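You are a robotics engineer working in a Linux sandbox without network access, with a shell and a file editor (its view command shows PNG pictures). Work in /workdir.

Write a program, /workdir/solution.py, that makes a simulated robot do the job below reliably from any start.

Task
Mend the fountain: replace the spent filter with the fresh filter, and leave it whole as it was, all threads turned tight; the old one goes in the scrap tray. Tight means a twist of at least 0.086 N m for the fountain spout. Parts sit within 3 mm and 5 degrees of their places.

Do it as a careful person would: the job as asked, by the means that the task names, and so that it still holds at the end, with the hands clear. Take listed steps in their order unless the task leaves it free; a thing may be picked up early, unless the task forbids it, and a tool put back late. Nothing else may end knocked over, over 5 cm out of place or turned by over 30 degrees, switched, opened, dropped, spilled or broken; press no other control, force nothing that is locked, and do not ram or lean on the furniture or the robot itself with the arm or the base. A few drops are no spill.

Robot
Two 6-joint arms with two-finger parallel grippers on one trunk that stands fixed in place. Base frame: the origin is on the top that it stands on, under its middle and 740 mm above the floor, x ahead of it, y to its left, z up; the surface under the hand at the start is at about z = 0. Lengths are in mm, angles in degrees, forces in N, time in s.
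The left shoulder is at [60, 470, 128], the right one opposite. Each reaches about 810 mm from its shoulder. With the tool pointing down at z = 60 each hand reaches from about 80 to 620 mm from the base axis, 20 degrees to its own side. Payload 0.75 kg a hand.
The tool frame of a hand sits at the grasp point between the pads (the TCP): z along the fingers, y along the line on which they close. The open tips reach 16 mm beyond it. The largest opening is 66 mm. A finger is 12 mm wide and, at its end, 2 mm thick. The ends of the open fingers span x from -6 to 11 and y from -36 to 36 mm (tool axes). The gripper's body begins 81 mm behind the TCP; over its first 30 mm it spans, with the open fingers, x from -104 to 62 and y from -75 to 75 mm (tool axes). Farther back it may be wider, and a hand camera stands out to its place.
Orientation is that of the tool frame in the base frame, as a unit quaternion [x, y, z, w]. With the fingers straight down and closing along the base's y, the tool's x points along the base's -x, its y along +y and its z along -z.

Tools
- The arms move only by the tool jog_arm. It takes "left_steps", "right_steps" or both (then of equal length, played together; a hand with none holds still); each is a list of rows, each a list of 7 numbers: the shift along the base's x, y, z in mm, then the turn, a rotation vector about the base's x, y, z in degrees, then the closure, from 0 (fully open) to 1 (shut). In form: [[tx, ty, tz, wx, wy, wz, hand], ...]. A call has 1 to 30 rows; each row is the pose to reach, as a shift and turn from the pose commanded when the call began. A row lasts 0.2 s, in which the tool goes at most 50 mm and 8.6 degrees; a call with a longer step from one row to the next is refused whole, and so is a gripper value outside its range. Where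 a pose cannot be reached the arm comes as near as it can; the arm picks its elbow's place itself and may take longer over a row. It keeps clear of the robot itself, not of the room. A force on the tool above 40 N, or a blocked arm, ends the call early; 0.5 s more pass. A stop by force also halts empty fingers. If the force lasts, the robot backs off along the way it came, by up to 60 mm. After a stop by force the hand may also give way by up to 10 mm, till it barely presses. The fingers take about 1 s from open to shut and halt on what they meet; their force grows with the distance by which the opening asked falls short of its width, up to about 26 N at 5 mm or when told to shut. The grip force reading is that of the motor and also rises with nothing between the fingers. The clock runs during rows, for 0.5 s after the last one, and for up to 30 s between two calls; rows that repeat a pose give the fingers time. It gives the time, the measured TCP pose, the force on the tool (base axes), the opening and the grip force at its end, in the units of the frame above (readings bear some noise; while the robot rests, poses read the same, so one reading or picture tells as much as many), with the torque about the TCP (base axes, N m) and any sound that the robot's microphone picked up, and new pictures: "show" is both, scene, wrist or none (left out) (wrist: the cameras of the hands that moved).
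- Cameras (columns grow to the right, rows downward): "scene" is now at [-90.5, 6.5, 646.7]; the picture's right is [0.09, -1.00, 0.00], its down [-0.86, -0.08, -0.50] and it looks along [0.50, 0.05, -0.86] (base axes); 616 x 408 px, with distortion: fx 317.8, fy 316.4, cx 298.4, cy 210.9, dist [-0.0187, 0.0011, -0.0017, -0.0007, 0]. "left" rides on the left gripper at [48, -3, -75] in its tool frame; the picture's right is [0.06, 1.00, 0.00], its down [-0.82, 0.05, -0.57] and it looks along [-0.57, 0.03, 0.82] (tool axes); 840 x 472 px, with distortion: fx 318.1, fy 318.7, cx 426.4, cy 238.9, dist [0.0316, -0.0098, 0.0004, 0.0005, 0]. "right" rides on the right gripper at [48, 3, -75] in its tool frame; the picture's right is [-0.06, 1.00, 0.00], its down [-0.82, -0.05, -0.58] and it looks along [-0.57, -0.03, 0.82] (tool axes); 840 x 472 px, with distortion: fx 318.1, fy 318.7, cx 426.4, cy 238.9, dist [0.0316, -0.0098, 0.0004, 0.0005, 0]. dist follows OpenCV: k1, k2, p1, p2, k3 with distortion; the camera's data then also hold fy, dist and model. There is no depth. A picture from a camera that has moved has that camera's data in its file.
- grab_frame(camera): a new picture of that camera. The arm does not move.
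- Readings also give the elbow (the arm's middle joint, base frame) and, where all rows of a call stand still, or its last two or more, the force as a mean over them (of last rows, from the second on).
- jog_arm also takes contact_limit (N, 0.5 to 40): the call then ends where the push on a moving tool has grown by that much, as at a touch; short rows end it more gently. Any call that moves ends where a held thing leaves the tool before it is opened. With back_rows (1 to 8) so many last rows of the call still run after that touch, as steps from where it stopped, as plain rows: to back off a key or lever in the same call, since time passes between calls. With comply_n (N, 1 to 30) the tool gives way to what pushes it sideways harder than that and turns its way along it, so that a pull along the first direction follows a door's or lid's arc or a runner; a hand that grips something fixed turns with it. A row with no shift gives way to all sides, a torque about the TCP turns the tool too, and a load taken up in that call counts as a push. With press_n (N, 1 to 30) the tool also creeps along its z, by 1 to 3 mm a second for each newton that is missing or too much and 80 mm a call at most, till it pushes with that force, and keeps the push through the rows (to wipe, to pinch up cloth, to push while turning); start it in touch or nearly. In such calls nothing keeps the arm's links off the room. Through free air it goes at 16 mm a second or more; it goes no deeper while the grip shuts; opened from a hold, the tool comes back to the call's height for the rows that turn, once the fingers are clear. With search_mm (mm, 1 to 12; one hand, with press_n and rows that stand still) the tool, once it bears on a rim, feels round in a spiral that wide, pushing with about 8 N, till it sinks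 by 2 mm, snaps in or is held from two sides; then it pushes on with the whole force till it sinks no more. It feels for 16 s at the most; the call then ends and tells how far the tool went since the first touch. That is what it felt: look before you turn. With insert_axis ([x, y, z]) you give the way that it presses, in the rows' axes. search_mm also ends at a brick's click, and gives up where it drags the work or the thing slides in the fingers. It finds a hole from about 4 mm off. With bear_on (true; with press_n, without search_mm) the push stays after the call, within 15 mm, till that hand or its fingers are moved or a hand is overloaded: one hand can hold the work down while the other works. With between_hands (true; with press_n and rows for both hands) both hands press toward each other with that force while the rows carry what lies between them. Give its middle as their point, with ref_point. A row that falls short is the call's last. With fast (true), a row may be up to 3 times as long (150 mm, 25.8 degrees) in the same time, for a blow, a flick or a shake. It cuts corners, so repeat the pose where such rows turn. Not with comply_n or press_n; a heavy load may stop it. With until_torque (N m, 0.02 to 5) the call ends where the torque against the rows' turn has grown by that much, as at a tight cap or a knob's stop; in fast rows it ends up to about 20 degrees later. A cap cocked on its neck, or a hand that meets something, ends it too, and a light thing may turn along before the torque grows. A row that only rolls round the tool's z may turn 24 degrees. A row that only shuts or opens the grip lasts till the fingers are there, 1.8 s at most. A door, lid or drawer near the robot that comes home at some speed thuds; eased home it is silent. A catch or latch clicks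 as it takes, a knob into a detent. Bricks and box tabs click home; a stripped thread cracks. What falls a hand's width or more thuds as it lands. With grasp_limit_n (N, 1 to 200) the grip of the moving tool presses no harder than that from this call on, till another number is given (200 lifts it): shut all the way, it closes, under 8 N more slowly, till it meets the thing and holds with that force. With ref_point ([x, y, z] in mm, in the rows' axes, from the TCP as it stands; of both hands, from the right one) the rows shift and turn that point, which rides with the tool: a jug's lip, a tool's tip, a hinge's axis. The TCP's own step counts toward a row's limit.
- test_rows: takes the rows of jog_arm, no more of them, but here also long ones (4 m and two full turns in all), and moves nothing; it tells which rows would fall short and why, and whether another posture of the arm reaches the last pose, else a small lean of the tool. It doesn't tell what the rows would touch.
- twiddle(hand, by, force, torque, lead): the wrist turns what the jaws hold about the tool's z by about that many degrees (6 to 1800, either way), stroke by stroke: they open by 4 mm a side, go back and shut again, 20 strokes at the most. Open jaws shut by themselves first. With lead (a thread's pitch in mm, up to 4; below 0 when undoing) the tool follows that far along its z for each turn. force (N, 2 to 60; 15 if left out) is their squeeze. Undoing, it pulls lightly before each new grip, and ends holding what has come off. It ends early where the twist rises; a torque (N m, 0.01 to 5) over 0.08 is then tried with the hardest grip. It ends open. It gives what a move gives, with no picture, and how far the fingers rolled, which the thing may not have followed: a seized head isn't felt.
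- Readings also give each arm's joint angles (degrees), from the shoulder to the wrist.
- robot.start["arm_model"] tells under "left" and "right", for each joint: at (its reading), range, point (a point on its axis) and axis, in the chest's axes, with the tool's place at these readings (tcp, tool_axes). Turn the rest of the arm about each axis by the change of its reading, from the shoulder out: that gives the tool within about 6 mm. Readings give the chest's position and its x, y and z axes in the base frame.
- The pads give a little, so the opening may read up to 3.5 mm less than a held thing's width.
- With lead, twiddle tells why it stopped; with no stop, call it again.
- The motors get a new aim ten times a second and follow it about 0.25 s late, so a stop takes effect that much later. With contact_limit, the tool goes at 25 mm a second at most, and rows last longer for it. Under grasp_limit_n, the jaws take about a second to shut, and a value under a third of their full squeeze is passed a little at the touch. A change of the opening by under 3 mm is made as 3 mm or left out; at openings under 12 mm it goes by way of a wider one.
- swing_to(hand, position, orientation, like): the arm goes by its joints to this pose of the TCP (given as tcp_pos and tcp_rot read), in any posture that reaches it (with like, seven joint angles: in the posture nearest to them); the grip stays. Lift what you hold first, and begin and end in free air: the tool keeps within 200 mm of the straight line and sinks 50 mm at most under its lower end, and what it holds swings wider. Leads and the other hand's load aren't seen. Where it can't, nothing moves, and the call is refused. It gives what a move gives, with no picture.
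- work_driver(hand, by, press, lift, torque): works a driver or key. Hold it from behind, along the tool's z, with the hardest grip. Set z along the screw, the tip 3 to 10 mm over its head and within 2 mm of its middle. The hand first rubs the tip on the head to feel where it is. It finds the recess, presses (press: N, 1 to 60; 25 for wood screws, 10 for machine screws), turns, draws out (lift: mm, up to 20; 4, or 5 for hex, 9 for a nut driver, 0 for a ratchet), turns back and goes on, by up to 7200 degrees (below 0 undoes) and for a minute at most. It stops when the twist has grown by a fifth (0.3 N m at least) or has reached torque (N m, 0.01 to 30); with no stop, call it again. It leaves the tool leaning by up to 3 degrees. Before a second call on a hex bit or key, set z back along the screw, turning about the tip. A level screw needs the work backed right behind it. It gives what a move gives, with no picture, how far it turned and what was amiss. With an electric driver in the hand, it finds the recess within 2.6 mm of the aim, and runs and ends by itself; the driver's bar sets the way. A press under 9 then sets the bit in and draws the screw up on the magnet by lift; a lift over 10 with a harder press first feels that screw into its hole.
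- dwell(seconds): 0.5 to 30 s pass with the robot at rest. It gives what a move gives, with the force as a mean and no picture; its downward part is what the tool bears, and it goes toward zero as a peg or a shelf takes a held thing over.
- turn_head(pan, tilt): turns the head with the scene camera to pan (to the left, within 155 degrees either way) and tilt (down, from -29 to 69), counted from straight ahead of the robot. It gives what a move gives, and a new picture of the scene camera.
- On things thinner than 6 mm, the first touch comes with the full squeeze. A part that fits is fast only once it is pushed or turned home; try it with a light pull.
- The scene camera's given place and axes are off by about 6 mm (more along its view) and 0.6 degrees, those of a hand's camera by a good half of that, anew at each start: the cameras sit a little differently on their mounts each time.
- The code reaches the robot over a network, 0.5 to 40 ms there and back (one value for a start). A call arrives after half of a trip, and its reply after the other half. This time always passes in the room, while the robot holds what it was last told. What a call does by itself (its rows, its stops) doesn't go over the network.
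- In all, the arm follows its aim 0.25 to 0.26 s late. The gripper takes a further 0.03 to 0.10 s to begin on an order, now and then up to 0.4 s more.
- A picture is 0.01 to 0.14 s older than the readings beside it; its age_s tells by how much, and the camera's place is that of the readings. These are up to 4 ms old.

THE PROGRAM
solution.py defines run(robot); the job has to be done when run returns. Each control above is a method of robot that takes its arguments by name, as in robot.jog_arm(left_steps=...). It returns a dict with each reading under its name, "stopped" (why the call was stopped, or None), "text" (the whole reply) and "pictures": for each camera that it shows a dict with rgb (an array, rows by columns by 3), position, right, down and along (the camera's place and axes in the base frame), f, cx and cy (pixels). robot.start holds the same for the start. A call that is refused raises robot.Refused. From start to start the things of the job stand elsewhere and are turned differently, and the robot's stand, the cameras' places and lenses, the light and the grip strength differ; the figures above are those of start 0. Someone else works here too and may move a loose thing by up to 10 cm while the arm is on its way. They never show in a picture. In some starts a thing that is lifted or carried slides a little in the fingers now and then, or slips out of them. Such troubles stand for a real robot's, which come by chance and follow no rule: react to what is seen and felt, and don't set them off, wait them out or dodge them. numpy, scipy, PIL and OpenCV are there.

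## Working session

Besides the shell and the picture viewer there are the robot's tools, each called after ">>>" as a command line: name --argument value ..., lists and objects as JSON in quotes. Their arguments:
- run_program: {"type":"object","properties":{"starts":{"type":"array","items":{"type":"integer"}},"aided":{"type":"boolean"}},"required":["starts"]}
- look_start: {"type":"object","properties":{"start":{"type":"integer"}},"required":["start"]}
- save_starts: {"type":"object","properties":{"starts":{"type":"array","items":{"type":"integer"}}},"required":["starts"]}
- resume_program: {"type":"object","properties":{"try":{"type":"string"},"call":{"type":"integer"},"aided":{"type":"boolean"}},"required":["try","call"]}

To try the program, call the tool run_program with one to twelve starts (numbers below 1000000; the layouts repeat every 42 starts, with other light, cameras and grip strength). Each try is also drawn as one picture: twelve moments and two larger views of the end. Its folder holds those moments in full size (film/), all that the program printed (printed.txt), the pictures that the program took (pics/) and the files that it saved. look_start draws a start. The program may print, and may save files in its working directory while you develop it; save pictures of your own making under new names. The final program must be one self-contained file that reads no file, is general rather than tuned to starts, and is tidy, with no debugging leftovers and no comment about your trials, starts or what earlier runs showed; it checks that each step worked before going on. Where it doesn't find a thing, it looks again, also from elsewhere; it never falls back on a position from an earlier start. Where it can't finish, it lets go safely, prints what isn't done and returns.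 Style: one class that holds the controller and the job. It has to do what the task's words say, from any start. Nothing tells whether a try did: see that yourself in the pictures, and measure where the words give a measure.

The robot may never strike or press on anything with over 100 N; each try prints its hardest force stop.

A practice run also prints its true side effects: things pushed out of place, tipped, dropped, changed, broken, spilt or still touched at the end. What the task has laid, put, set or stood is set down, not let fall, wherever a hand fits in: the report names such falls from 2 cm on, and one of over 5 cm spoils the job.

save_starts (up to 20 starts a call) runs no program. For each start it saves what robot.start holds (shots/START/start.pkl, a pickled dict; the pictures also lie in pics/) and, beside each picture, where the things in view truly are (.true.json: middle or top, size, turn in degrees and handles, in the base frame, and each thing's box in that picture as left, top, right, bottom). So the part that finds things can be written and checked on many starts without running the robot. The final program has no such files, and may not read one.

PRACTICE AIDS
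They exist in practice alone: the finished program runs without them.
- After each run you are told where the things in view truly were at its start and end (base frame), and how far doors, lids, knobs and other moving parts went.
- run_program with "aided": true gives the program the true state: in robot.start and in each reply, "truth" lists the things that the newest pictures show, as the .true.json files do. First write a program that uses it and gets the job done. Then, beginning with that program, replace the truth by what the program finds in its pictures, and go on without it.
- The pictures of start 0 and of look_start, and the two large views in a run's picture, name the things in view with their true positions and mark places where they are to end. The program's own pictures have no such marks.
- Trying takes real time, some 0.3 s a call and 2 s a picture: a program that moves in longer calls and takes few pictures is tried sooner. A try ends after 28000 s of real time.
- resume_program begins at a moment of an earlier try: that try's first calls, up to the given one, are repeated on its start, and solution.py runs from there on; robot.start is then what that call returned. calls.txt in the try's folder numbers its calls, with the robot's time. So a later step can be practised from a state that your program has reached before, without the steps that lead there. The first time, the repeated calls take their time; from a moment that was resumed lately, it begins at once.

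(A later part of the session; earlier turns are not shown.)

```bash
cd /workdir && sed -n 480,930p job.py
```

```text
def mottle(view, points):
    """How much the brightness changes along a line of points; the cage's slots raise it."""
    grey = nearest_pixels(cv2.GaussianBlur(view.rgb, (0, 0), 0.7), project(view, points)).mean(-1)
    return np.percentile(abs(np.diff(grey)), 75) / max(grey.mean(), 1.0)


def find_fallen(view, shape, foot, spread, among=None):
    """The point on the ground under a fallen part near a guess, and the part's axes; or None."""
    attitudes = [about_z(yaw) @ about_y(tilt) for tilt in shape.tilts
                 for yaw in range(0, 180 if tilt == 90 else 360, {180: 360, 166: 45}.get(tilt, 15))]
    rest, half = shape.grip - PAD_MIDDLE[2], shape.height / 2
    for reach, least in ((spread, 0.35), (4, 0.6 if spread > 20 else 0.5)):
        seen = find_part(view, shape, foot + UP * (rest - half), (reach, reach, 2.5), lean=6, least=least,
                         among=among, attitudes=attitudes)
        if seen is None:
            return None
        foot = at_height(seen.foot + seen.axes[:, 2] * half, foot[2])
        attitudes = [about_z(bearing(seen.axes[:, 1]) - 90 + yaw) @ about_y(tilt)
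                     for tilt in shape.tilts for yaw in (-6, -2, 2, 6)]
    axes, sight = seen.axes, view.position - seen.foot
    if shape is LYING_CAGE:
        wall = circle(shape.radius, 0, 90) @ axes.T
        wall = seen.foot + wall[wall @ sight > 8 * np.linalg.norm(sight)]
        if mottle(view, wall + axes[:, 2] * 10) < mottle(view, wall + axes[:, 2] * 26):
            axes = axes @ about_y(180)
    return SimpleNamespace(foot=seen.foot + seen.axes[:, 2] * half - UP * rest, axes=axes, match=seen.match, shape=shape)


def table_map(view, z):
    """The picture laid on the plane at height z, over the cells of TABLE."""
    return nearest_pixels(cv2.GaussianBlur(view.rgb, (0, 0), 0.8), project(view, TABLE + UP * z))


def find_tray(view):
    """Middle of the red tray's floor and the yaw of its long side, or None."""
    cells = table_map(view, TRAY_RIM - 5)
    votes = has_colour(cells, "red").astype(np.float32) - has_colour(cells, "wood")
    offsets = np.moveaxis(np.mgrid[-25:26, -25:26] * CELL, 0, -1)
    best, least = None, 0.3
    for yaw in range(0, 180, 5):
        shape = (abs(offsets @ about_z(yaw)[:2, :2]) < np.array(TRAY_SIZE) / 2).all(-1).astype(np.float32)
        score = cv2.filter2D(votes, -1, shape / shape.sum(), borderType=cv2.BORDER_CONSTANT)
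        if score.max() > least:
            least = score.max()
            best = SimpleNamespace(foot=at_height(TABLE[score > least - 0.005].mean(0), TRAY_FLOOR), yaw=yaw)
    return best


def leaflet_obstacles(view, fountain):
    """The leaflet, which leans back from its front edge, as upright cylinders."""
    cells = table_map(view, 0)
    dish = on_plane(view, project(view, fountain + UP * HOLE_HEIGHT), 0)[0]
    paper = ~has_colour(cells, "wood") & ~has_colour(cells, "red") & (cells.mean(-1) > np.median(cells))
    paper &= (TABLE[..., 0] > fountain[0] + 60) & (np.linalg.norm(TABLE - dish, axis=-1) > 135)
    paper = cv2.morphologyEx(paper.astype(np.uint8), cv2.MORPH_CLOSE, np.ones((9, 9), np.uint8))
    paper = cv2.morphologyEx(paper, cv2.MORPH_OPEN, np.ones((17, 17), np.uint8))
    edge = [TABLE[column.argmax(), k] for k, column in enumerate(paper.T) if k % 3 == 0 and column.any()]
    return [(x + back, y, 15, LEAFLET_SLOPE * (back - 8)) for x, y, _ in edge for back in range(15, 106, 18)]


def clearance(points, obstacles):
    """How far the points stay from the upright cylinders that are tall enough to meet them."""
    least = np.inf
    for block in np.array_split(np.array(obstacles, float), 1 + len(obstacles) // 32):
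        gaps = np.linalg.norm(points[..., None, :2] - block[:, :2], axis=-1) - block[:, 2]
        least = np.minimum(least, np.maximum(gaps, 2 * (points[..., None, 2] - block[:, 3])).min(-1))
    return least


class FountainMender:
    """The controller of both arms and the steps of the job."""

    def __init__(self, robot):
        self.robot = robot
        self.reading = robot.start
        self.arms = {hand: SimpleNamespace(
            name=hand, offsets=np.zeros(6), bias=np.zeros(6), mount_shift=np.zeros(3), mount_turn=np.eye(3),
            balance=np.ones(3, np.float32), opening=FULL_OPENING, held=None, in_step=False) for hand in SIDE}
        self.take_reading(robot.start)
        for arm in self.arms.values():
            arm.command = arm.joints + gravity_sag(arm.joints)
            camera = make_view(robot.start["pictures"][arm.name])
            arm.mount = (arm.axes.T @ (camera.position - arm.position), arm.axes.T @ camera.axes)
        self.fountain = self.tray = self.main = self.free = self.dish_yaw = None
        self.scene_shift, self.post_offset = np.zeros(3), np.zeros(3)
        self.leaflet, self.places, self.spots, self.yaws = [], {}, {}, {}
        self.stack = [SPENT, CAGE, DISH, SPOUT]

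    # ------------------------------------------------------------ moving

    def take_reading(self, reply):
        self.reading = reply
        for hand, arm in self.arms.items():
            axes = Rotation.from_quat(reply[hand + "_tcp_rot"]).as_matrix()
            arm.joints = joint_angles(hand, np.array(reply[hand + "_tcp_pos"], float), axes)
            arm.position, arm.axes = tool_pose(hand, arm.joints + arm.offsets)
            arm.width = reply[hand + "_grip_width"]
            arm.twist = np.array(reply[hand + "_ft_torque"]) @ axes[:, 2]

    def joints_for(self, arm, position, axes):
        return joint_angles(arm.name, np.asarray(position, float), axes) - arm.offsets

    def distance(self, arm, position):
        return np.linalg.norm((position - SHOULDER[arm.name])[..., :2], axis=-1)

    def reach(self, arm, height):
        """How far from its shoulder the arm can hold the tool upright at this height."""
        return np.sqrt(WRIST_REACH ** 2 - (height + HAND - SHOULDER[arm.name][2]) ** 2)

    def within_reach(self, arm, position):
        excess = max(self.distance(arm, position) - self.reach(arm, position[2]), 0)
        return position - about_z(self.outward(arm, position))[:, 0] * excess

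    def outward(self, arm, position):
        """The yaw at which the wrist's roll is in the middle of its range."""
        return bearing(position[:2] - SHOULDER[arm.name][:2])

    def play(self, arm, commands, **options):
        """Send joint commands as rows; False if the robot ended the call early."""
        path, last = [], arm.command
        for command in commands:
            (p0, a0), (p1, a1) = tool_pose(arm.name, last), tool_pose(arm.name, command)
            only_rolls = np.allclose(last[:5], command[:5])
            angle = abs(command[5] - last[5]) / 22 if only_rolls else np.linalg.norm(turn_vector(a1 @ a0.T)) / 8.2
            count = int(max(1, np.ceil(np.linalg.norm(p1 - p0) / 48), np.ceil(angle)))
            path += [last + (command - last) * (i + 1) / count for i in range(count)]
            last = command
        while path:
            count = 1
            while count < min(30, len(path)) and abs(path[count][5] - arm.command[5]) < 170:
                count += 1
            position, axes = tool_pose(arm.name, arm.command)
            poses = [tool_pose(arm.name, command) for command in path[:count]]
            rows = [np.r_[p - position, turn_vector(a @ axes.T), 1 - arm.opening / FULL_OPENING].tolist()
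                    for p, a in poses]
            reply = self.robot.jog_arm(**{arm.name + "_steps": rows}, **options)
            arm.command, path = path[count - 1], path[count:]
            self.take_reading(reply)
            if reply["stopped"] or "out of reach" in reply["text"]:
                arm.command, arm.in_step = arm.joints + gravity_sag(arm.joints) + arm.bias, False
                return False
        return True

    def move(self, arm, position, axes=None, step=25.0, learn=0.3):
        """Go straight to a pose, leading each joint by its friction and sag, then let the friction hold it."""
        axes = arm.axes if axes is None else axes
        shift = np.asarray(position, float) - arm.position
        first, last = arm.joints[5], self.joints_for(arm, position, axes)[5]
        swing = np.cross(arm.axes[:, 2], axes[:, 2])
        swing *= np.degrees(np.arctan2(np.linalg.norm(swing), arm.axes[:, 2] @ axes[:, 2])) / max(
            np.linalg.norm(swing), 1e-9)
        spin = last - first - wrapped(self.outward(arm, position) - self.outward(arm, arm.position))
        count = int(max(1, np.ceil(np.linalg.norm(shift) / step), np.ceil(np.hypot(np.linalg.norm(swing), spin) / 7.5)))
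        commands, before = [], arm.joints
        for share in np.arange(1, count + 1) / count:
            joints = self.joints_for(arm, arm.position + shift * share, turn(swing * share) @ arm.axes)
            joints[5] = first + (last - first) * share
            direction = np.clip((joints - before) * count / 0.1, -1, 1)
            commands.append(joints + gravity_sag(joints) + JOINT_FRICTION * direction + arm.bias)
            before = joints
        done = self.play(arm, commands + [commands[-1]] * 2 + [before + gravity_sag(before) + arm.bias])
        if done:
            arm.bias = np.clip(arm.bias + learn * np.clip(before - arm.joints, -0.5, 0.5), -0.9, 0.9)
        return done

    def settle(self, arm, position, axes, tolerance=0.7, tries=10):
        """Go to a pose and correct until the readings agree with it."""
        for _ in range(tries):
            if not self.move(arm, position, axes):
                return False
            miss = (arm.position - position) * [1, 1, 0.3]
            if np.linalg.norm(miss) < tolerance and np.linalg.norm(arm.axes[:, 2] - axes[:, 2]) < 0.008:
                break
        return True

    def resync(self, arm):
        """In free air, make the robot's commanded pose the one that is tracked here."""
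        arm.command, arm.in_step = arm.joints + gravity_sag(arm.joints) + arm.bias, True
        position, axes = tool_pose(arm.name, arm.command)
        self.take_reading(self.robot.swing_to(hand=arm.name, position=position.tolist(),
                                              orientation=Rotation.from_matrix(axes).as_quat().tolist()))

    def roll(self, arm, angle, speed=20.0, **options):
        """Turn the wrist's last joint alone; positive is clockwise seen from above."""
        count = int(np.ceil(abs(angle) / speed))
        self.play(arm, [arm.command + [0, 0, 0, 0, 0, angle * (i + 1) / count] for i in range(count)], **options)
        self.check_grip(arm)

    def press(self, arm, force):
        """Bear down on what the hand holds with about this force (N) beyond the joints' friction."""
        wrist = self.distance(arm, arm.position)
        levers = np.array([0, wrist, wrist - (about_y(arm.joints[1]) @ UPPER_ARM)[0], 0, 0, 0]) / 1000
        lead = (levers > 0) * JOINT_FRICTION + force * levers / JOINT_STIFFNESS
        return self.play(arm, [arm.joints + gravity_sag(arm.joints) + lead])

    def set_opening(self, arm, opening, **options):
        arm.opening = opening
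        return self.play(arm, [arm.command], **options)

    def go(self, arm, position, axes=None, exactly=None, **options):
        """Move, or settle to within the given distance; a stop on the way is a trouble."""
        axes = arm.axes if axes is None else axes
        done = self.settle(arm, position, axes, exactly) if exactly else self.move(arm, position, axes, **options)
        self.check_grip(arm)
        if not done:
            raise RuntimeError(f"the {arm.name} arm was stopped: {self.reading['stopped'] or 'out of reach'}")

    def rise(self, arm):
        """Go straight up until the hand and its load clear everything."""
        for _ in range(3):
            if arm.position[2] < TRAVEL_HEIGHT - 4:
                if arm.position[2] < 70:
                    self.go(arm, self.within_reach(arm, at_height(arm.position, 90)), step=12, learn=0)
                self.go(arm, self.within_reach(arm, at_height(arm.position, TRAVEL_HEIGHT + 2)), step=12)
        if not arm.in_step:
            self.resync(arm)

    def cross(self, arm, goal, yaw, step=25.0):
        """Rise and go to a goal; where the straight way passes the robot's body, go round with the arm drawn in."""
        self.rise(arm)
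        if clearance(np.linspace(arm.position, goal, 20), ROBOT_BODY).min() < HAND_RADIUS:
            for end, axes in ((arm.position, arm.axes), (goal, pointing_down(yaw))):
                ahead = about_z(self.outward(arm, end))[:, 0]
                self.go(arm, at_height(SHOULDER[arm.name] + ahead * DRAWN_IN, end[2]), axes, step=step)
        self.go(arm, goal, pointing_down(yaw), step=step)

    def travel(self, arm, place, yaw, height=TRAVEL_HEIGHT):
        for other in self.arms.values():
            if other is not arm:
                self.rest(other)
        self.cross(arm, self.within_reach(arm, at_height(place, height)), yaw)

    def rest(self, arm):
        """Wait out of the way of the other arm and of the scene camera."""
        position = at_height(SHOULDER[arm.name], 260) + [260, 0, 0]
        if np.linalg.norm(arm.position - position) > 40:
            self.cross(arm, position, 0, step=40)

    # ------------------------------------------------------------ room

    def dish_foot(self):
        return self.fountain + UP * DISH.seat if DISH in self.stack else self.places.get(DISH.name)

    def obstacles(self, ignored=None):
        x, y = self.fountain[:2]
        cylinders = ROBOT_BODY + self.leaflet + [(x, y, DISH.radius, 93 if DISH in self.stack else BASIN.height),
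                                                 (x, y, 21, (WHOLE if SPOUT in self.stack else POST).height)]
        for end in (-20, 20):
            cylinders.append((*(self.tray.foot + about_z(self.tray.yaw)[:, 0] * end)[:2], 75, TRAY_RIM))
        for part in PARTS:
            if part is not ignored and part.name in self.places:
                cylinders.append((*self.places[part.name][:2], part.radius, part.height))
        return cylinders

    def hand_room(self, part, position, axes):
        """How far the hand, with each of these axes, stays from everything but the part."""
        corners = HAND_CORNERS @ np.swapaxes(np.array(axes) @ UPRIGHT, -1, -2)
        return clearance(position + corners, self.obstacles(part)).min(-1)

    def can_pose(self, arm, position, axes):
        """Whether the joints keep clear of their limits from this pose up."""
        heights = (position[2], TRAVEL_HEIGHT if axes[2, 2] > -0.99 else position[2] + 30)
        joints = np.array([joint_angles(arm.name, at_height(position, z), axes) for z in heights])
        return bool(np.all((joints[:, 2] > 25) & (abs(joints[:, 4] - 70) < 50) & (abs(joints[:, 5]) < 163)))

    def roomy_yaw(self, arm, part, foot):
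        """The yaw that leaves the hand most room round a part on the table, and that room."""
        outward = self.outward(arm, foot)
        yaws = outward + np.arange(-150, 151, 15)
        room = self.hand_room(part, foot + UP * part.grip, [pointing_down(yaw) for yaw in yaws])
        best = np.argmax(np.minimum(room, 20) - abs(yaws - self.yaws.get(part.name, outward)) / 20)
        return yaws[best], room[best]

    def free_spot(self, part, arms, key=None):
        """A place on bare wood within reach of these arms, kept for this part from now on."""
        key = key or part.name
        taken = self.obstacles(part) + [(*spot[:2], radius, 36) for name, (spot, radius) in self.spots.items()
                                        if name != key]
        cells, free = TABLE[::2, ::2].reshape(-1, 3), self.free[::2, ::2].ravel()
        good = np.ones(len(cells), bool) if len(arms) > 1 else free > 0.6 * part.radius + 20
        for arm in arms:
            good &= (self.distance(arm, cells) > 210) & (self.distance(arm, cells) < (565 if len(arms) > 1 else 520))
        cells, free = cells[good], free[good]
        room = clearance(cells, taken) - part.radius
        if len(arms) == 1:
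            room = np.minimum(room, free - part.radius + 28)
        awkward = np.maximum(240 - np.linalg.norm(cells, axis=1), self.distance(arms[0], cells) - 470).clip(0)
        score = np.minimum(room, 30 if part is DISH else 60) - 0.05 * np.linalg.norm(cells - self.fountain, axis=1)
        score -= 0.3 * awkward * (len(arms) == 1)
        for k in np.argsort(-score)[:400]:
            way = self.fountain + np.linspace(0.2, 1, 9)[:, None] * (cells[k] - self.fountain) + UP * 130
            if (room[k] > 8 and clearance(way, ROBOT_BODY + self.leaflet).min() > part.radius + 10
                    and all(self.roomy_yaw(arm, part, cells[k])[1] > 15 for arm in arms)):
                self.spots[key] = (cells[k], part.radius)
                return cells[k]
        raise RuntimeError(f"there is no room for the {part.name}")

    # ------------------------------------------------------------ seeing

    def mount_of(self, arm):
        return arm.mount[0] + arm.mount_shift, arm.mount_turn @ arm.mount[1]

    def look(self, arm):
        """A picture of the hand's camera with the camera's true pose."""
        view = make_view(self.robot.grab_frame(camera=arm.name)["pictures"][arm.name])
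        view.rgb *= arm.balance
        place, axes = self.mount_of(arm)
        return moved_view(view, arm.position + arm.axes @ place, arm.axes @ axes)

    def look_from_head(self, pan=0, tilt=58):
        for arm in self.arms.values():
            self.rest(arm)
        view = make_view(self.robot.turn_head(pan=pan, tilt=tilt)["pictures"]["scene"])
        view.rgb *= white_balance(view, TABLE[30:110:2, 70:270:2], "wood")
        return moved_view(view, view.position + self.scene_shift, view.axes)

    def see(self, view, part, foot, spread, **options):
        """A part that stands upright near this foot, or the shape of a fallen one that lies there; else None."""
        if part is DISH:
            return find_dish(view, foot, spread)
        if part not in PARTS:
            return find_fallen(view, part, foot, spread, **options)
        return find_part(view, part, foot, (spread, spread, 2), **options)

    def survey(self):
        for pan, tilt in HEAD_VIEWS:
            view = self.look_from_head(pan, tilt)
            fountain = find_part(view, WHOLE, TABLE_MIDDLE, (230, 350, 2), least=0.5)
            self.tray = find_tray(view)
            if fountain and self.tray:
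                break
        else:
            raise RuntimeError("the fountain and the tray are not both in sight")
        self.fountain = at_height(fountain.foot, 0)
        self.main = min(self.arms.values(), key=lambda arm: self.distance(arm, self.fountain))
        self.leaflet = leaflet_obstacles(view, self.fountain)
        wood = cv2.medianBlur(has_colour(table_map(view, 0), "wood").astype(np.uint8), 5)
        self.free = cv2.distanceTransform(np.pad(wood, 1), cv2.DIST_L2, 5)[1:-1, 1:-1] * CELL
        for pan, tilt in HEAD_VIEWS:
            fresh = find_part(self.look_from_head(pan, tilt), FRESH, TABLE_MIDDLE, (300, 520, 1), among=self.obstacles())
            if fresh:
                self.places[FRESH.name] = at_height(fresh.foot, 0)
                return
        raise RuntimeError("the fresh filter is not in sight")

    def fit_calibration(self, arm, sightings, fingertips):
        """Joint offsets and camera mount that put the dish level and in one place in all sightings."""
        def misfit(x):
            rows = [x[:6] / [0.9, 0.6, 0.6, 3, 3, 3], x[6:9] / 5, x[9:12] / 0.3, (x[12:14] - self.fountain[:2]) / 10]
            if fingertips is not None:
                rows.append((arm.mount[0] + x[6:9] - fingertips) / 0.3)
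            phases = []
            for joints, centre, axes in sightings:
                position, tool = tool_pose(arm.name, joints + x[:6])
                camera = tool @ turn(x[9:12]) @ arm.mount[1]
                dish = camera @ axes
                eye_level = position + tool @ (arm.mount[0] + x[6:9]) + camera @ centre + 45 * (dish[:, 2] - UP)
                rows += [(eye_level - [x[12], x[13], HOLE_HEIGHT]) / 0.3, np.degrees(dish[:2, 2]) / 0.15]
                phases.append(bearing(dish[:, 0]))
            phases = wrapped(np.array(phases) - phases[0], 360 / HOLE_COUNT)
            return np.concatenate(rows + [(phases - phases.mean()) / 0.15])

        start = np.r_[arm.offsets, arm.mount_shift, turn_vector(arm.mount_turn), self.fountain[:2]]
        fit = least_squares(misfit, least_squares(misfit, start).x, loss="soft_l1")
        arm.offsets, arm.mount_shift, arm.mount_turn = fit.x[:6], fit.x[6:9], turn(fit.x[9:12])
        self.take_reading(self.reading)
        return at_height(fit.x[12:14], 0), np.sqrt(np.mean(fit.fun ** 2))

    def calibrate(self, arm):
        """Look at the dish from several poses; gives the fountain's place."""
        yaw = self.outward(arm, self.fountain)
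        sightings, fingertips, centre = [], None, self.fountain
        self.set_opening(arm, 46.0)
        for back, height, roll in CALIBRATION_VIEWS:
            position = self.within_reach(arm, at_height(centre, height) - about_z(yaw)[:, 0] * back)
            roll = np.clip(roll, *np.array([-1, 1]) * max(100 - 0.6 * np.linalg.norm((position - centre)[:2]), 30))
            self.travel(arm, position, yaw - roll, height)
            view = self.look(arm)
            ring = find_hole_ring(view, at_height(centre, HOLE_HEIGHT), 60)
            if ring is None or ring.count < 8:
                continue
            if not sightings:
                arm.balance = white_balance(view, ring.centre + circle(70, 0, 90), "grey")
            sightings.append((arm.joints, view.axes.T @ (ring.centre - view.position), view.axes.T @ ring.axes))
            if back == 0 and fingertips is None:
                fingertips = camera_by_fingertips(moved_view(view, *self.mount_of(arm)), arm.width)
            centre, error = self.fit_calibration(arm, sightings, fingertips)
        self.set_opening(arm, FULL_OPENING)
        DEBUG(arm.name, len(sightings), centre, error, arm.offsets, arm.mount_shift, fingertips)
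        if len(sightings) < 4:
            raise RuntimeError(f"the {arm.name} hand's camera does not see the dish")
        return centre

    def calibrate_arms(self):
        centre = self.calibrate(self.main)
        self.scene_shift, self.fountain = centre - self.fountain, centre
        self.places[FRESH.name] = self.places[FRESH.name] + self.scene_shift
        self.tray.foot = self.tray.foot + self.scene_shift
        for arm in self.arms.values():
            if arm is not self.main:
                waist_error = self.outward(arm, centre) - self.outward(arm, self.calibrate(arm))
                arm.offsets[0] += waist_error
                self.take_reading(self.reading)

    def look_round(self, arm, place, yaw, height=TRAVEL_HEIGHT):
        """Pictures from above a place, then from all round it."""
        for aside in SEARCH_ROUND:
            position = self.within_reach(arm, at_height(place + about_z(yaw) @ aside, height))
            if clearance(position + HAND_CORNERS @ about_z(yaw).T, ROBOT_BODY + self.leaflet).min() > -5:
                self.travel(arm, position, yaw, height)
                yield self.look(arm)

    def sight_fountain(self, view, spread=20):
        """Renew the place of the post from the dish while that is on, else from the basin's rim."""
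        if DISH in self.stack:
            dish = find_dish(view, self.fountain + UP * DISH.seat, spread)
            foot = dish and dish.foot + self.post_offset
            if dish and SPENT in self.stack:
                self.dish_yaw = bearing(dish.axes[:, 0])
        else:
            basin = find_part(view, BASIN, self.fountain, (spread, spread, 1.5), least=0.45)
            foot = basin and basin.foot
        if foot is not None:
            self.fountain = at_height(foot, 0)
        return foot is not None

    def visit_fountain(self, arm):
        """Come above the post and make sure where it is."""
        for view in self.look_round(arm, self.fountain, self.outward(arm, self.fountain)):
            if self.sight_fountain(view) or self.sight_fountain(view, 110):
                return view
        raise RuntimeError("the fountain is not in sight")

    def see_astray(self, view, part, place, spread):
        """The best fit of a part in any attitude round a place, be it on the table, in the dish or in the basin."""
        if part is DISH:
            return find_dish(view, place, spread)
        shapes, hollows = (part, *FALLEN[part.name]), []
        if self.dish_foot() is not None:
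            hollows.append((shapes, self.dish_foot() + UP * DISH_FLOOR, 85))
        if DISH not in self.stack:
            hollows.append((shapes, self.fountain + UP * BASIN_FLOOR, 75))
        if part is CAGE:
            hollows.append(([HANGING_CAGE], self.fountain + UP * HANGING_HEIGHT, 21))
        found = [self.see(view, shape, place, spread, among=self.obstacles(part)) for shape in shapes]
        found += [self.see(view, shape, foot, width) for some, foot, width in hollows for shape in some
                  if np.linalg.norm((foot - place)[:2]) < spread + width]
        return max(filter(None, found), key=lambda seen: seen.match + 0.1 * (seen.shape is part), default=None)
```

```bash
cd /workdir && sed -n 930,1392p job.py
```

```text
    def find_loose(self, arm, part):
        """Foot and axes of a loose part; if the hand's camera does not find it, the head looks for it too."""
        for head_view in HEAD_VIEWS[:3]:
            place = self.places[part.name]
            for view in self.look_round(arm, place, self.roomy_yaw(arm, part, place)[0]):
                seen = self.see(view, part, place, 35) or self.see_astray(view, part, place, 130)
                if seen and seen.shape is CAGE and mottle(view, seen.foot + circle(21, 36, 40)) > 0.07:
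                    seen = self.see(view, UPENDED_CAGE, seen.foot, 8)
                DEBUG("loose", part.name, seen and (seen.foot, seen.axes[:, 2], getattr(seen, "match", 1)))
                if seen:
                    self.places[part.name] = at_height(seen.foot, 0)
                    return seen
            if part is not DISH:
                seen = self.see_astray(self.look_from_head(*head_view), part, place, 450)
                self.places[part.name] = at_height(seen.foot, 0) if seen else place
        raise RuntimeError(f"the {part.name} is not in sight")

    def see_on_post(self, arm, part):
        """Foot and axes of the part if it is on the post, else None."""
        for k, view in zip(range(3), self.look_round(arm, self.fountain, self.outward(arm, self.fountain))):
            seen = self.see(view, part, self.fountain + UP * part.seat, 16)
            if seen:
                if part is DISH:
                    post = find_part(view, POST, at_height(seen.foot, 0), (4, 4, 0.3), lean=0.3)
                    self.post_offset = at_height(post.foot - seen.foot, 0) if post else np.zeros(3)
                return seen
        return None

    def see_held(self, arm, view):
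        """Renew how the held part sits in the fingers; gives its foot and axes, or None."""
        part = arm.held.part
        foot, axes = self.held_foot(arm), arm.axes @ arm.held.axes
        if arm.held.fallen:
            return None
        if part is DISH:
            seen = find_dish(view, foot, 10, axes)
        else:
            seen = (find_part(view, part, foot, (4, 2, 4), axes, lean=6)
                    or find_part(view, part, foot, (12, 4, 12), axes, lean=24))
        if seen:
            up = arm.axes.T @ seen.axes[:, 2]
            arm.held.foot = arm.axes.T @ (seen.foot - arm.position)
            arm.held.axes = turn(np.degrees(np.cross(-UP, up))) @ UPRIGHT
        return seen

    # ------------------------------------------------------------ handling

    def grip(self, arm, part, fallen=None, width=None):
        self.set_opening(arm, 0, grasp_limit_n=GRIP_FORCE)
        arm.held = SimpleNamespace(part=part, fallen=fallen, width=width or part.width, axes=UPRIGHT,
                                   foot=at_height(PAD_MIDDLE, (fallen or part).grip))
        self.places.pop(part.name, None)
        self.check_grip(arm)

    def check_grip(self, arm):
        if arm.held and (abs(arm.width - arm.held.width) > 6 or "left the tool" in str(self.reading["stopped"])):
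            part, arm.held = arm.held.part, None
            DEBUG("LOST", part.name, arm.position, arm.width)
            self.places[part.name] = at_height(arm.position, 0)
            raise RuntimeError(f"the {part.name} is not in the fingers")

    def release(self, arm, opening=FULL_OPENING):
        """Stop pressing, then open."""
        arm.held = None
        self.play(arm, [arm.joints + gravity_sag(arm.joints)])
        self.set_opening(arm, opening)

    def pose_for(self, arm, foot, yaw):
        """The pose of the tool that stands the held part upright on this foot."""
        axes = about_z(yaw) @ arm.held.axes.T
        return foot - axes @ arm.held.foot, axes

    def held_foot(self, arm):
        return arm.position + arm.axes @ arm.held.foot

    def close_in(self, arm, part, foot, axes, shift=0.0):
        """Bring the open fingers down round a part, correcting by sight."""
        offset = UP * (part.grip - PAD_MIDDLE[2]) - axes @ PAD_MIDDLE + shift
        for above, tolerance, spread, enough in ((28, 1.5, 20, 4.5), (0, 1.0, 8, 1.5)):
            for _ in range(4):
                target = foot + offset + UP * above
                if arm.position[2] > target[2] + 40:
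                    self.go(arm, self.within_reach(arm, target + UP * 35), axes)
                self.go(arm, target, axes, exactly=tolerance)
                seen = self.see(self.look(arm), part, foot, spread)
                if seen is None and (above or part in PARTS):
                    raise RuntimeError("it is no longer where it was")
                if seen is None:
                    return
                miss, foot = np.linalg.norm((seen.foot - foot)[:2]), seen.foot
                if miss < enough:
                    break

    def lower(self, arm, foot, yaw, slack=4.0):
        """Let the held part down until it stands; gives the height of its foot then."""
        self.go(arm, *self.pose_for(arm, foot + UP * (slack + 3), yaw), step=8, learn=0)
        for depth in np.arange(2, 4 * slack, 2.5):
            self.go(arm, *self.pose_for(arm, foot - UP * depth, yaw), step=4, learn=0)
            if self.held_foot(arm)[2] > foot[2] - depth + 2.5:
                break
        return self.held_foot(arm)[2]

    def pick(self, arm, part, foot, yaw, room, fallen=None, lean=0.0, width=None):
        DEBUG("take", part.name, foot, yaw, room, fallen and fallen.tilts, lean, width)
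        if room < -3 or not self.can_work(arm, foot):
            raise RuntimeError(f"the {arm.name} hand cannot get at the {part.name}")
        self.travel(arm, foot, yaw)
        self.close_in(arm, fallen or part, foot, pointing_down(yaw, lean))
        self.grip(arm, part, fallen, width)
        self.rise(arm)

    def best_pose(self, arm, part, position, poses, bonus=0.0):
        """Which of these yaws and leans suits the arm best at this position, and the hand's room there."""
        axes = [pointing_down(*pose) for pose in poses]
        room = np.where([self.can_pose(arm, position, one) for one in axes], self.hand_room(part, position, axes), -99)
        best = np.argmax(np.minimum(room, 10) + 0.05 * np.minimum(room, 40) + bonus)
        return best, room[best]

    def stand_up(self, arm, part, seen):
        """Take a fallen part, lean the hand forward and let the part tip onto its foot, or from its head on its side.

        One that cannot be taken the right way for that is only laid down where it can.
        """
        shape = seen.shape
        poses = [(bearing(seen.axes[:, 2]) + hold[0], hold[1]) for hold in shape.holds]
        best, room = self.best_pose(arm, part, seen.foot + UP * shape.grip, poses, 6 * np.array(shape.holds)[:, 3])
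        _, lean, width, rights = shape.holds[best]
        self.pick(arm, part, seen.foot, poses[best][0], room, shape, lean, width)
        if rights:
            arm.held.axes = about_y(TIPPING_LEAN) @ UPRIGHT
            arm.held.foot = PAD_MIDDLE - arm.held.axes[:, 2] * shape.tipped
        foot = self.free_spot(part, [arm])
        poses = [(self.outward(arm, foot) + yaw, TIPPING_LEAN * rights) for yaw in (90, -90, 70, -70, 50, -50)]
        best, room = self.best_pose(arm, part, foot + UP * shape.grip, poses)
        DEBUG("stand", foot, poses[best], room)
        self.set_down(arm, foot, poses[best][0])

    def fish_out(self, arm, part, seen):
        """Take a part from the basin's floor, with the fingers along the wall and the camera outside it."""
        fallen = None if seen.shape is part else seen.shape
        inward, outward = bearing(self.fountain - seen.foot), self.outward(arm, seen.foot)
        holds = [(bearing(seen.axes[:, 2]) + hold[0], hold[2]) for hold in fallen.holds] if fallen else []
        yaw, width = min(holds, key=lambda hold: abs(wrapped(hold[0] - inward)), default=(inward, part.width))
        yaw = outward + np.clip(wrapped(yaw - outward), -163, 163)
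        DEBUG("fish", part.name, seen.foot - self.fountain, fallen and fallen.tilts, yaw - inward, width)
        self.travel(arm, seen.foot, yaw)
        self.set_opening(arm, min(width + 12, FULL_OPENING))
        self.close_in(arm, seen.shape, seen.foot, pointing_down(yaw), about_z(inward) @ [5, 0, 6])
        self.grip(arm, part, fallen, width)
        self.park(arm, [arm])

    def take_from_table(self, arm, part):
        for _ in range(5):
            seen = self.find_loose(arm, part)
            if np.linalg.norm((seen.foot - self.fountain)[:2]) < BASIN.radius and seen.foot[2] < SPENT.seat:
                self.fish_out(arm, part, seen)
            elif seen.shape is part:
                return self.pick(arm, part, seen.foot, *self.roomy_yaw(arm, part, seen.foot))
            else:
                self.stand_up(arm, part, seen)
        raise RuntimeError(f"the {part.name} does not stand up")

    def take_from_post(self, arm, part):
        self.visit_fountain(arm)
        if part is SPOUT:
            self.unscrew(arm)
        else:
            self.close_in(arm, part, self.fountain + UP * part.seat, pointing_down(self.outward(arm, self.fountain)))
            self.grip(arm, part)
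            self.see_held(arm, self.look(arm))
        self.stack.remove(part)
        yaw = bearing(-arm.axes[:, 0])
        for height in (self.held_foot(arm)[2] + 12, POST.height + 12):
            self.go(arm, *self.pose_for(arm, at_height(self.fountain, height), yaw), step=8, learn=0)
        self.rise(arm)

    def set_down(self, arm, foot, yaw, opening=FULL_OPENING):
        """Stand the held part on this foot and see that it stays there."""
        part = arm.held.part
        self.travel(arm, foot, yaw)
        self.see_held(arm, self.look(arm))
        position, axes = self.pose_for(arm, foot + UP * 45, yaw)
        self.go(arm, self.within_reach(arm, position), axes)
        self.go(arm, *self.pose_for(arm, foot + UP * 15, yaw), exactly=2.0)
        height = self.lower(arm, foot, yaw)
        DEBUG("set down", part.name, height)
        if height > foot[2] + 14:
            raise RuntimeError(f"something is under the {part.name}")
        self.places[part.name], self.yaws[part.name] = at_height(self.held_foot(arm), 0), yaw
        self.release(arm, opening)
        self.rise(arm)
        self.set_opening(arm, FULL_OPENING)
        if not self.see(self.look(arm), part, at_height(self.places[part.name], height), 15):
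            self.find_loose(arm, part)

    def park(self, arm, arms, key=None):
        foot = self.free_spot(arm.held.part, arms, key)
        self.set_down(arm, foot, self.roomy_yaw(arm, arm.held.part, foot)[0])

    def visit_tray(self, arm):
        """Come above the tray and make sure where it is."""
        for view in self.look_round(arm, self.tray.foot, self.outward(arm, self.tray.foot), 210):
            tray = find_tray(view)
            if tray:
                miss, self.tray = np.linalg.norm(tray.foot - self.tray.foot), tray
                DEBUG("tray", tray.foot, tray.yaw, miss)
                if miss < 20:
                    return view
        raise RuntimeError("the tray is not in sight")

    def see_in_tray(self, arm, part):
        view = self.visit_tray(arm)
        seen = self.see(view, part, self.tray.foot, 70) or self.see(view, LYING_SPENT, self.tray.foot, 70)
        return seen and np.all(abs((seen.foot - self.tray.foot) @ about_z(self.tray.yaw))[:2] < np.array(TRAY_SIZE) / 2)

    def put_in_tray(self, arm):
        part = arm.held.part
        self.visit_tray(arm)
        outward = self.outward(arm, self.tray.foot)
        self.set_down(arm, self.tray.foot, outward + wrapped(self.tray.yaw + 90 - outward, 180), 58.0)
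        if not self.see_in_tray(arm, part):
            raise RuntimeError(f"the {part.name} is not in the tray")

    def line_up(self, arm, height, yaw):
        """Hold the part upright over the post, correcting by sight; True if it is well centred then."""
        part = arm.held.part
        for _ in range(5):
            self.go(arm, *self.pose_for(arm, at_height(self.fountain, height), yaw), exactly=0.5)
            view = self.look(arm)
            if not self.see_held(arm, view):
                raise RuntimeError(f"the {part.name} does not sit well in the fingers")
            if part is not DISH and not self.sight_fountain(view, 6):
                self.sight_fountain(view, 110)
            miss = self.held_foot(arm) - self.fountain
            DEBUG("over post", part.name, miss, arm.held.foot, arm.held.axes[:2, 2] * 57.3)
            if np.linalg.norm(miss[:2]) < 0.7:
                break
        return np.linalg.norm(miss[:2]) < 1.5

    def put_on_post(self, arm):
        part = arm.held.part
        yaw = self.outward(arm, self.fountain)
        if part is DISH:
            self.travel(arm, self.fountain, yaw)
            seen = self.see_held(arm, self.look(arm))
            yaw += wrapped(self.dish_yaw - bearing(seen.axes[:, 0]), 360 / HOLE_COUNT) if seen else 0
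            DEBUG("dish yaw", self.dish_yaw, seen and bearing(seen.axes[:, 0]), yaw - self.outward(arm, self.fountain))
        else:
            self.see_held(arm, self.visit_fountain(arm))
            yaw = self.outward(arm, self.fountain) + (STROKE / 2 if part is SPOUT else 0)
        entry = POST.height - part.bore
        for height in (POST.height + 5, entry + 10) if part is CAGE else (entry + 5,):
            if not self.line_up(arm, height, yaw):
                raise RuntimeError(f"the {part.name} does not line up with the post")
        if part is not SPOUT:
            self.go(arm, *self.pose_for(arm, at_height(self.fountain, entry - 10), yaw), step=4, learn=0)
            self.see_held(arm, self.look(arm))
            DEBUG("entered", self.held_foot(arm) - self.fountain)
            if self.held_foot(arm)[2] > entry - 4:
                raise RuntimeError(f"the {part.name} does not go over the post")
        seat = THREAD_START if part is SPOUT else part.seat
        height = self.bed_dish(arm, yaw) if part is DISH else self.lower(arm, at_height(self.fountain, seat), yaw, 2.5)
        DEBUG("seated", part.name, height)
        if height > seat + (3 if part is SPOUT else 8):
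            raise RuntimeError(f"the {part.name} sticks on the post")
        self.stack.append(part)
        if part is SPOUT:
            self.screw_on(arm)
        self.release(arm)
        self.check_seat(arm, part)

    def bed_dish(self, arm, yaw):
        """Let the dish's faceted skirt into the basin; where it rides on the rim, try downhill or turned a little."""
        centre = self.fountain
        for hop, shift in ((0, 1), (0, 0), (5, 1), (5, 0), (-5, 1), (-5, 0)):
            self.line_up(arm, DISH.seat + 11, yaw + hop)
            self.lower(arm, self.fountain + UP * DISH.seat, yaw + hop, 2.5)
            self.see_held(arm, self.look(arm))
            height, lean = self.held_foot(arm)[2], at_height((arm.axes @ arm.held.axes)[:, 2], 0)
            DEBUG("bed", self.held_foot(arm) - self.fountain, lean * 57.3)
            if height < DISH.seat + 1.2:
                break
            self.fountain = centre + shift * lean / max(np.linalg.norm(lean), 0.01)
        return height

    def check_seat(self, arm, part):
        seen = self.see_on_post(arm, part)
        DEBUG("seat", part.name, seen and (seen.foot - self.fountain, turn_vector(seen.axes)))
        gap, tilt = (1.2, 0.8) if part is DISH else (2.5, 3.0)
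        if seen is None or abs(seen.foot[2] - part.seat) > gap or seen.axes[2, 2] < np.cos(np.radians(tilt)):
            raise RuntimeError(f"the {part.name} does not sit on its seat")

    # ------------------------------------------------------------ the thread

    def grip_spout(self, arm, height, yaw):
        """Take the spout with the wrist's roll axis on the post; gives the height of its foot."""
        for _ in range(4):
            aim = at_height(self.fountain, height)
            self.go(arm, aim + UP * SPOUT.grip, pointing_down(yaw), exactly=0.7)
            view = self.look(arm)
            seen = self.see(view, SPOUT, aim, 10)
            if seen is None or not self.sight_fountain(view, 10):
                raise RuntimeError("the spout is no longer where it was")
            height = seen.foot[2]
            if np.linalg.norm((self.fountain - aim)[:2]) < 1.0 and abs(height - aim[2]) < 2.5:
                break
        self.grip(arm, SPOUT)
        arm.held.foot = arm.axes.T @ (seen.foot - arm.position)
        return height

    def unscrew(self, arm):
        yaw = self.outward(arm, self.fountain) - STROKE / 2
        height = SPOUT.seat
        self.travel(arm, self.fountain, yaw)
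        self.sight_fountain(self.look(arm))
        for stroke in range(1, 10):
            height = self.grip_spout(arm, height, yaw) + STROKE / 360 * PITCH
            DEBUG("stroke", stroke, height, arm.width)
            self.roll(arm, -12, 4)
            self.roll(arm, 12 - STROKE, 15)
            if (stroke * STROKE > THREAD_TURN or height > THREAD_START + 0.9) and self.lifts_off(arm):
                return
            self.release(arm, 60.0)
            self.roll(arm, STROKE)
        raise RuntimeError("the spout does not come off")

    def lifts_off(self, arm):
        """Lift the spout a little, and let it down again if the dish comes along."""
        position, axes = arm.position, arm.axes
        before = find_dish(self.look(arm), self.fountain + UP * DISH.seat, 15)
        self.go(arm, position + UP * 7, axes, step=3, learn=0)
        after = find_dish(self.look(arm), self.fountain + UP * DISH.seat, 15)
        lift = arm.position[2] - position[2]
        DEBUG("lift test", before and before.foot, after and after.foot, lift)
        if before and after and lift > 2.5 and after.foot[2] - before.foot[2] < 0.25 * lift:
            return True
        self.go(arm, position - UP, axes, step=3, learn=0)
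        return False

    def turn_in(self, arm, turned):
        """One stroke, in small steps where the thread's end is near; True once the spout is tight."""
        self.press(arm, THREAD_PRESS)
        end, coarse = arm.joints[5] + STROKE - 2, np.clip(THREAD_TURN - 40 - turned, 0, STROKE)
        if coarse:
            self.roll(arm, coarse, 15, until_torque=TIGHT_TWIST)
        twists = []
        for _ in np.arange(arm.joints[5], end, 1.5):
            self.roll(arm, 1.5)
            twists.append(-arm.twist)
            net = np.array(twists[-2:]) - (np.median(twists[:-2]) if len(twists) > 6 else FREE_TWIST)
            if len(net) == 2 and net.min() > TIGHT_TWIST / 2 and net.mean() > TIGHT_TWIST:
                DEBUG("twists", np.round(twists[-8:], 2), "after", turned + coarse + 1.5 * len(twists))
                return True
        return False

    def screw_on(self, arm):
        yaw, height = bearing(-arm.axes[:, 0]), THREAD_START
        for stroke in range(8):
            if self.turn_in(arm, stroke * STROKE):
                return
            self.release(arm, 60.0)
            self.roll(arm, -STROKE)
            height = self.grip_spout(arm, height - STROKE / 360 * PITCH, yaw)
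            DEBUG("stroke", stroke, height, arm.width)
        raise RuntimeError("the spout does not get tight")

    # ------------------------------------------------------------ the job

    def can_work(self, arm, place, on_post=False):
        return self.distance(arm, place) < self.reach(arm, 168 if on_post else place[2] + 72)

    def plan(self, part, goal):
        """The arm that moves the part next, and whether it gets it to its goal or only to the other arm."""
        source = self.fountain if part in self.stack else self.places[part.name]
        target = self.tray.foot if goal == "tray" else self.fountain
        arms = sorted(self.arms.values(), key=lambda arm: arm is not self.main)
        able = [arm for arm in arms if self.can_work(arm, source, part in self.stack)]
        for arm in able:
            if goal == "table" or self.can_work(arm, target, goal == "post"):
                return arm, True
        return min(arms, key=lambda arm: self.distance(arm, source)), False

    def reserve_room(self):
        """Choose all places on the table beforehand, so that none blocks another."""
        if not (self.plan(SPENT, "tray")[1] and self.plan(FRESH, "post")[1]):
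            self.free_spot(FRESH, list(self.arms.values()), "handover")
        for part in (DISH, CAGE, SPOUT):
            self.free_spot(part, [self.main])

    def get_clear(self, arm):
        """Come up from where the arm is, without a part that is on the post, and put down any other."""
        if not arm.held or arm.held.part in self.stack:
            self.release(arm)
        self.rise(arm)
        if arm.held:
            self.park(arm, [arm])

    def recover(self, arm, part):
        """After a trouble: see whether the part is on the post or has to be looked for on the table."""
        self.get_clear(arm)
        if part in self.stack:
            self.stack.remove(part)
        place = self.places.setdefault(part.name, self.fountain)
        self.visit_fountain(self.main)
        if np.linalg.norm(place - self.fountain) < BASIN.radius and self.see_on_post(self.main, part):
            del self.places[part.name]
            self.stack.append(part)

    def bring(self, part, goal):
        """Move a part to the "table", the "tray" or the "post", starting again after any trouble."""
        arm, troubled = self.main, False
        for _ in range(8):
            try:
                if troubled:
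                    self.recover(arm, part)
                    troubled = False
                    if goal == "tray" and self.can_work(arm, self.tray.foot) and self.see_in_tray(arm, part):
                        return
                arm, direct = self.plan(part, goal)
                (self.take_from_post if part in self.stack else self.take_from_table)(arm, part)
                if not direct:
                    self.park(arm, list(self.arms.values()), "handover")
                    continue
                if goal == "table":
                    self.park(arm, [arm])
                else:
                    (self.put_in_tray if goal == "tray" else self.put_on_post)(arm)
                return
            except (RuntimeError, self.robot.Refused) as trouble:
                print(f"Starting again with the {part.name}: {trouble}.")
                DEBUG(self.trouble(arm, part))
                troubled = True
        raise RuntimeError(f"the {part.name} does not get to the {goal}")

    def let_go(self):
        """Put down whatever is held and take both hands away."""
        for arm in sorted(self.arms.values(), key=lambda arm: not arm.held):
            try:
                if arm.held or arm.opening < FULL_OPENING:
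                    self.get_clear(arm)
                self.rest(arm)
            except (RuntimeError, self.robot.Refused) as trouble:
                print(f"The {arm.name} hand is not clear: {trouble}.")

    def run(self):
        steps = list(STEPS)
        try:
            self.survey()
            self.calibrate_arms()
            self.reserve_room()
            while steps:
                self.bring(*steps[0])
                steps.pop(0)
            print("The fountain is whole again with the fresh filter; the spent one is in the tray.")
        except (RuntimeError, self.robot.Refused) as trouble:
            print(f"Stopped: {trouble}. Not done:", ", ".join(f"{part.name} to the {goal}" for part, goal in steps))
        finally:
            self.let_go()


def run(robot):
    FountainMender(robot).run()
```

```bash
cd /workdir && ls runs | tail -20 && cat dev_res.py && tail -80 runs/041_start64/debug.txt | cut -c1-220
```

```text
037_start53
037_start54
037_start55
037_start56
037_start57
037_start58
037_start59
038_start60
038_start61
038_start62
038_start64
038_start65
038_start66
038_start67
038_start68
038_start69
038_start70
039_start67
040_start67
041_start64
# resume from a checkpoint; drop a part into the basin again and again
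import sys; sys.path.insert(0,'/workdir')
from job import *
import job, harness, traceback, dev_full
RUN,N,PART='038_start64',311,CAGE
def run(robot):
    j,p=harness.restore(FountainMender,robot,RUN,N); dev_full.instrument(j,p); arm=j.main
    def T(*names):
        return [(t['centre'],t['tilt']) for name in names for n,t in p.truth.items() if name in n and 'centre' in t]
    j.trouble=lambda arm,part: (print('   at',p.n,[f.name for f in traceback.extract_tb(sys.exc_info()[2])][1:4],T(PART.name)),p.mark('trouble',open('ck.txt','a')))[0]
    try:
        if PART.name in j.places and np.linalg.norm(j.places[PART.name]-j.fountain)<100: j.recover(arm,PART); j.bring(PART,'table'); print(p.n,'out',T(PART.name,'basin'))
        for a,r in ((0,62),(100,55),(200,75),(280,45),(150,35)):
            j.take_from_table(arm,PART); j.visit_fountain(arm)
            pos=j.fountain+about_z(j.outward(arm,j.fountain)+a)@[r,0,0]; j.travel(arm,pos,j.outward(arm,pos))
            arm.held=None; j.places[PART.name]=at_height(arm.position,0); j.set_opening(arm,66); j.recover(arm,PART)
            print(p.n,'dropped',T(PART.name,'basin')); p.mark('dropped',open('ck.txt','a'))
            j.bring(PART,'table'); print(p.n,'out',T(PART.name,'basin'))
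    except Exception as e: print(p.n,traceback.format_exc()[-300:]); p.mark('end')
    finally: p.save()
753 stand [380. 208.   0.] (np.float64(-89.30890185307607), 50.0) 15.313495279860064
760 set down cage -0.80237287429145
768 loose cage (array([377.02, 236.24,   0.46]), array([ 0.  , -0.01,  1.  ]), np.float64(0.8018867924528302))
770 loose cage (array([377.06, 236.39,   0.94]), array([ 0., -0.,  1.]), np.float64(0.7906976744186046))
770 take cage [377.06 236.39   0.94] -96.38189587069513 35.88427547209771 None 0.0 None
788 set down cage 0.15592258400608472
     T fountain basin [352.0, 29.0, 61.0] yaw -91.0 tilt 0 [0.0, 123.0]
     T filter cage [382.0, 213.0, 18.0] yaw -56.0 tilt 0 [0.0, 36.0]
796 loose cage (array([380.63, 208.11,   0.7 ]), array([ 0., -0.,  1.]), np.float64(0.7906976744186046))
796 take cage [380.63 208.11   0.7 ] -84.24212643197225 37.90047966083861 None 0.0 None
== checkpoint 821 before cage table
823 loose cage (array([289.05,  -0.38,   8.18]), array([-0.83, -0.56,  0.  ]), np.float64(0.8270676691729323))
823 fish cage [-58.9  -25.15   8.18] (90,) 10.850470617789785 53.5
885 set down cage 5.039810905610395
893 loose cage (array([379.52, 228.92,  -0.54]), array([0.15, 0.99, 0.01]), np.float64(0.8571428571428571))
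895 loose cage (array([378.99, 228.87,  -0.66]), array([0.15, 0.99, 0.01]), np.float64(0.8646616541353384))
895 take cage [378.99 228.87  -0.66] 81.16131970890102 35.94749050565618 (90,) 0 53.5
906 stand [380. 216.   0.] (np.float64(-88.44078875700546), 50.0) 7.439959446367567
913 set down cage -0.12686373042824073
921 loose cage (array([381.43, 233.09,   0.79]), array([ 0., -0.,  1.]), np.float64(0.8203125))
923 loose cage (array([381.12, 232.77,   1.03]), array([ 0., -0.,  1.]), np.float64(0.8449612403100775))
923 take cage [381.12 232.77   1.03] -81.45612318084777 36.05860413167133 None 0.0 None
941 set down cage 0.10863185321107238
     T fountain basin [340.0, 26.0, 61.0] yaw -95.0 tilt 0 [0.0, 123.0]
     T filter cage [383.0, 221.0, 18.0] yaw 57.0 tilt 0 [0.0, 36.0]
949 loose cage (array([381.09, 216.1 ,   0.87]), array([ 0., -0.,  1.]), np.float64(0.7906976744186046))
949 take cage [381.09 216.1    0.87] -83.33423086355596 37.64012435539192 None 0.0 None
== checkpoint 977 before cage table
979 loose cage (array([354.54,  78.01,  -5.58]), array([ 0.01,  0.02, -1.  ]), np.float64(0.5822784810126582))
979 fish cage [18.5  56.15 -5.58] (180,) -3.986711982035871 53.5
1013 set down cage -6.541835080141457
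1021 loose cage (array([379.05, 218.13,   0.02]), array([ 0.  , -0.01, -1.  ]), np.float64(0.9367088607594937))
1021 take cage [379.05 218.13   0.02] 228.61622223958028 40.99770485118963 (180,) 0 53.5
1034 stand [380. 208.   0.] (np.float64(-129.30890185307607), 0.0) 38.83030110535594
1041 set down cage -0.8377715683301687
1049 loose cage (array([380.24, 208.36,  -0.03]), array([-0.  , -0.01, -1.  ]), np.float64(0.9704641350210971))
1049 take cage [380.24 208.36  -0.03] 222.82751079163077 42.704159036156184 (180,) 0 53.5
1061 stand [380. 208.   0.] (np.float64(-129.30890185307607), 0.0) 38.83030110535594
1068 set down cage -0.6345421064428862
1076 loose cage (array([380.28, 209.11,  -0.11]), array([-0.01, -0.  , -1.  ]), np.float64(0.9789029535864979))
1076 take cage [380.28 209.11  -0.11] -136.82554038832086 42.513786698011145 (180,) 0 53.5
1088 stand [380. 208.   0.] (np.float64(-129.30890185307607), 0.0) 38.83030110535594
1095 set down cage -0.8377107078064334
1103 loose cage (array([380.09, 207.21,   0.18]), array([-0.  , -0.01, -1.  ]), np.float64(0.9704641350210971))
1103 take cage [380.09 207.21   0.18] 225.1117425428787 41.611614488727895 (180,) 0 53.5
1114 stand [380. 208.   0.] (np.float64(-129.30890185307607), 0.0) 38.83030110535594
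1121 set down cage -0.4377409880505354
1127 None
1133 loose cage (array([381.04, 208.74,  -0.13]), array([-0.  , -0.01, -1.  ]), np.float64(0.9620253164556962))
1133 take cage [381.04 208.74  -0.13] 233.37765723896587 36.73455155975441 (180,) 0 53.5
1143 stand [380. 216.   0.] (np.float64(-128.44078875700546), 0.0) 38.60932206634259
1150 set down cage -0.9391574591313727
1158 loose cage (array([379.66, 215.66,   0.12]), array([-0.  , -0.01, -1.  ]), np.float64(0.9704641350210971))
1158 take cage [379.66 215.66   0.12] -129.18009301191262 39.36985999579828 (180,) 0 53.5
1168 stand [380. 216.   0.] (np.float64(-128.44078875700546), 0.0) 38.60932206634259
1175 set down cage -0.9423520536147478
1183 loose cage (array([381.05, 217.09,   0.33]), array([-0.  , -0.01, -1.  ]), np.float64(0.9662447257383966))
1183 take cage [381.05 217.09   0.33] 219.79949126152414 43.91561581561621 (180,) 0 53.5
1193 stand [380. 216.   0.] (np.float64(-128.44078875700546), 0.0) 38.60932206634259
1200 set down cage -1.138537471590265
1208 loose cage (array([380.69, 217.29,   0.4 ]), array([-0.01,  0.  , -1.  ]), np.float64(0.9746835443037974))
1208 take cage [380.69 217.29   0.4 ] 213.81543943896267 40.189523912338586 (180,) 0 53.5
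1218 stand [380. 216.   0.] (np.float64(-128.44078875700546), 0.0) 38.60932206634259
1225 set down cage -0.2401741535723545
1233 loose cage (array([379.09, 216.02,  -0.02]), array([-0.01, -0.01, -1.  ]), np.float64(0.9704641350210971))
1233 take cage [379.09 216.02  -0.02] 53.97388886006749 8.294784279336891 (180,) -38 53.5
1244 stand [380. 216.   0.] (np.float64(-88.44078875700546), 50.0) 7.439959446367567
1251 set down cage 0.7248257885933853
1259 loose cage (array([380.68, 211.53,  -0.33]), array([ 0.03, -1.  , -0.  ]), np.float64(0.8270676691729323))
1259 None
1265 loose cage (array([381.16, 211.14,  -0.9 ]), array([ 0.03, -1.  , -0.  ]), np.float64(0.8646616541353384))
1265 take cage [381.16 211.14  -0.9 ] -88.15933729930723 36.333772757648845 (90,) 0 53.5
1275 stand [380. 216.   0.] (np.float64(-88.44078875700546), 50.0) 7.439959446367567
1282 set down cage -0.6238107150964538
1290 loose cage (array([378.76, 234.53,   0.76]), array([ 0., -0.,  1.]), np.float64(0.8267716535433071))
1292 loose cage (array([378.8 , 234.67,   0.73]), array([ 0., -0.,  1.]), np.float64(0.7829457364341085))
1292 take cage [378.8  234.67   0.73] -81.43325955530409 35.46013446906983 None 0.0 None
1309 set down cage 0.15553151860518
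     T fountain basin [338.0, 31.0, 61.0] yaw -94.0 tilt 0 [0.0, 123.0]
     T filter cage [382.0, 222.0, 18.0] yaw 174.0 tilt 0 [0.0, 36.0]
```

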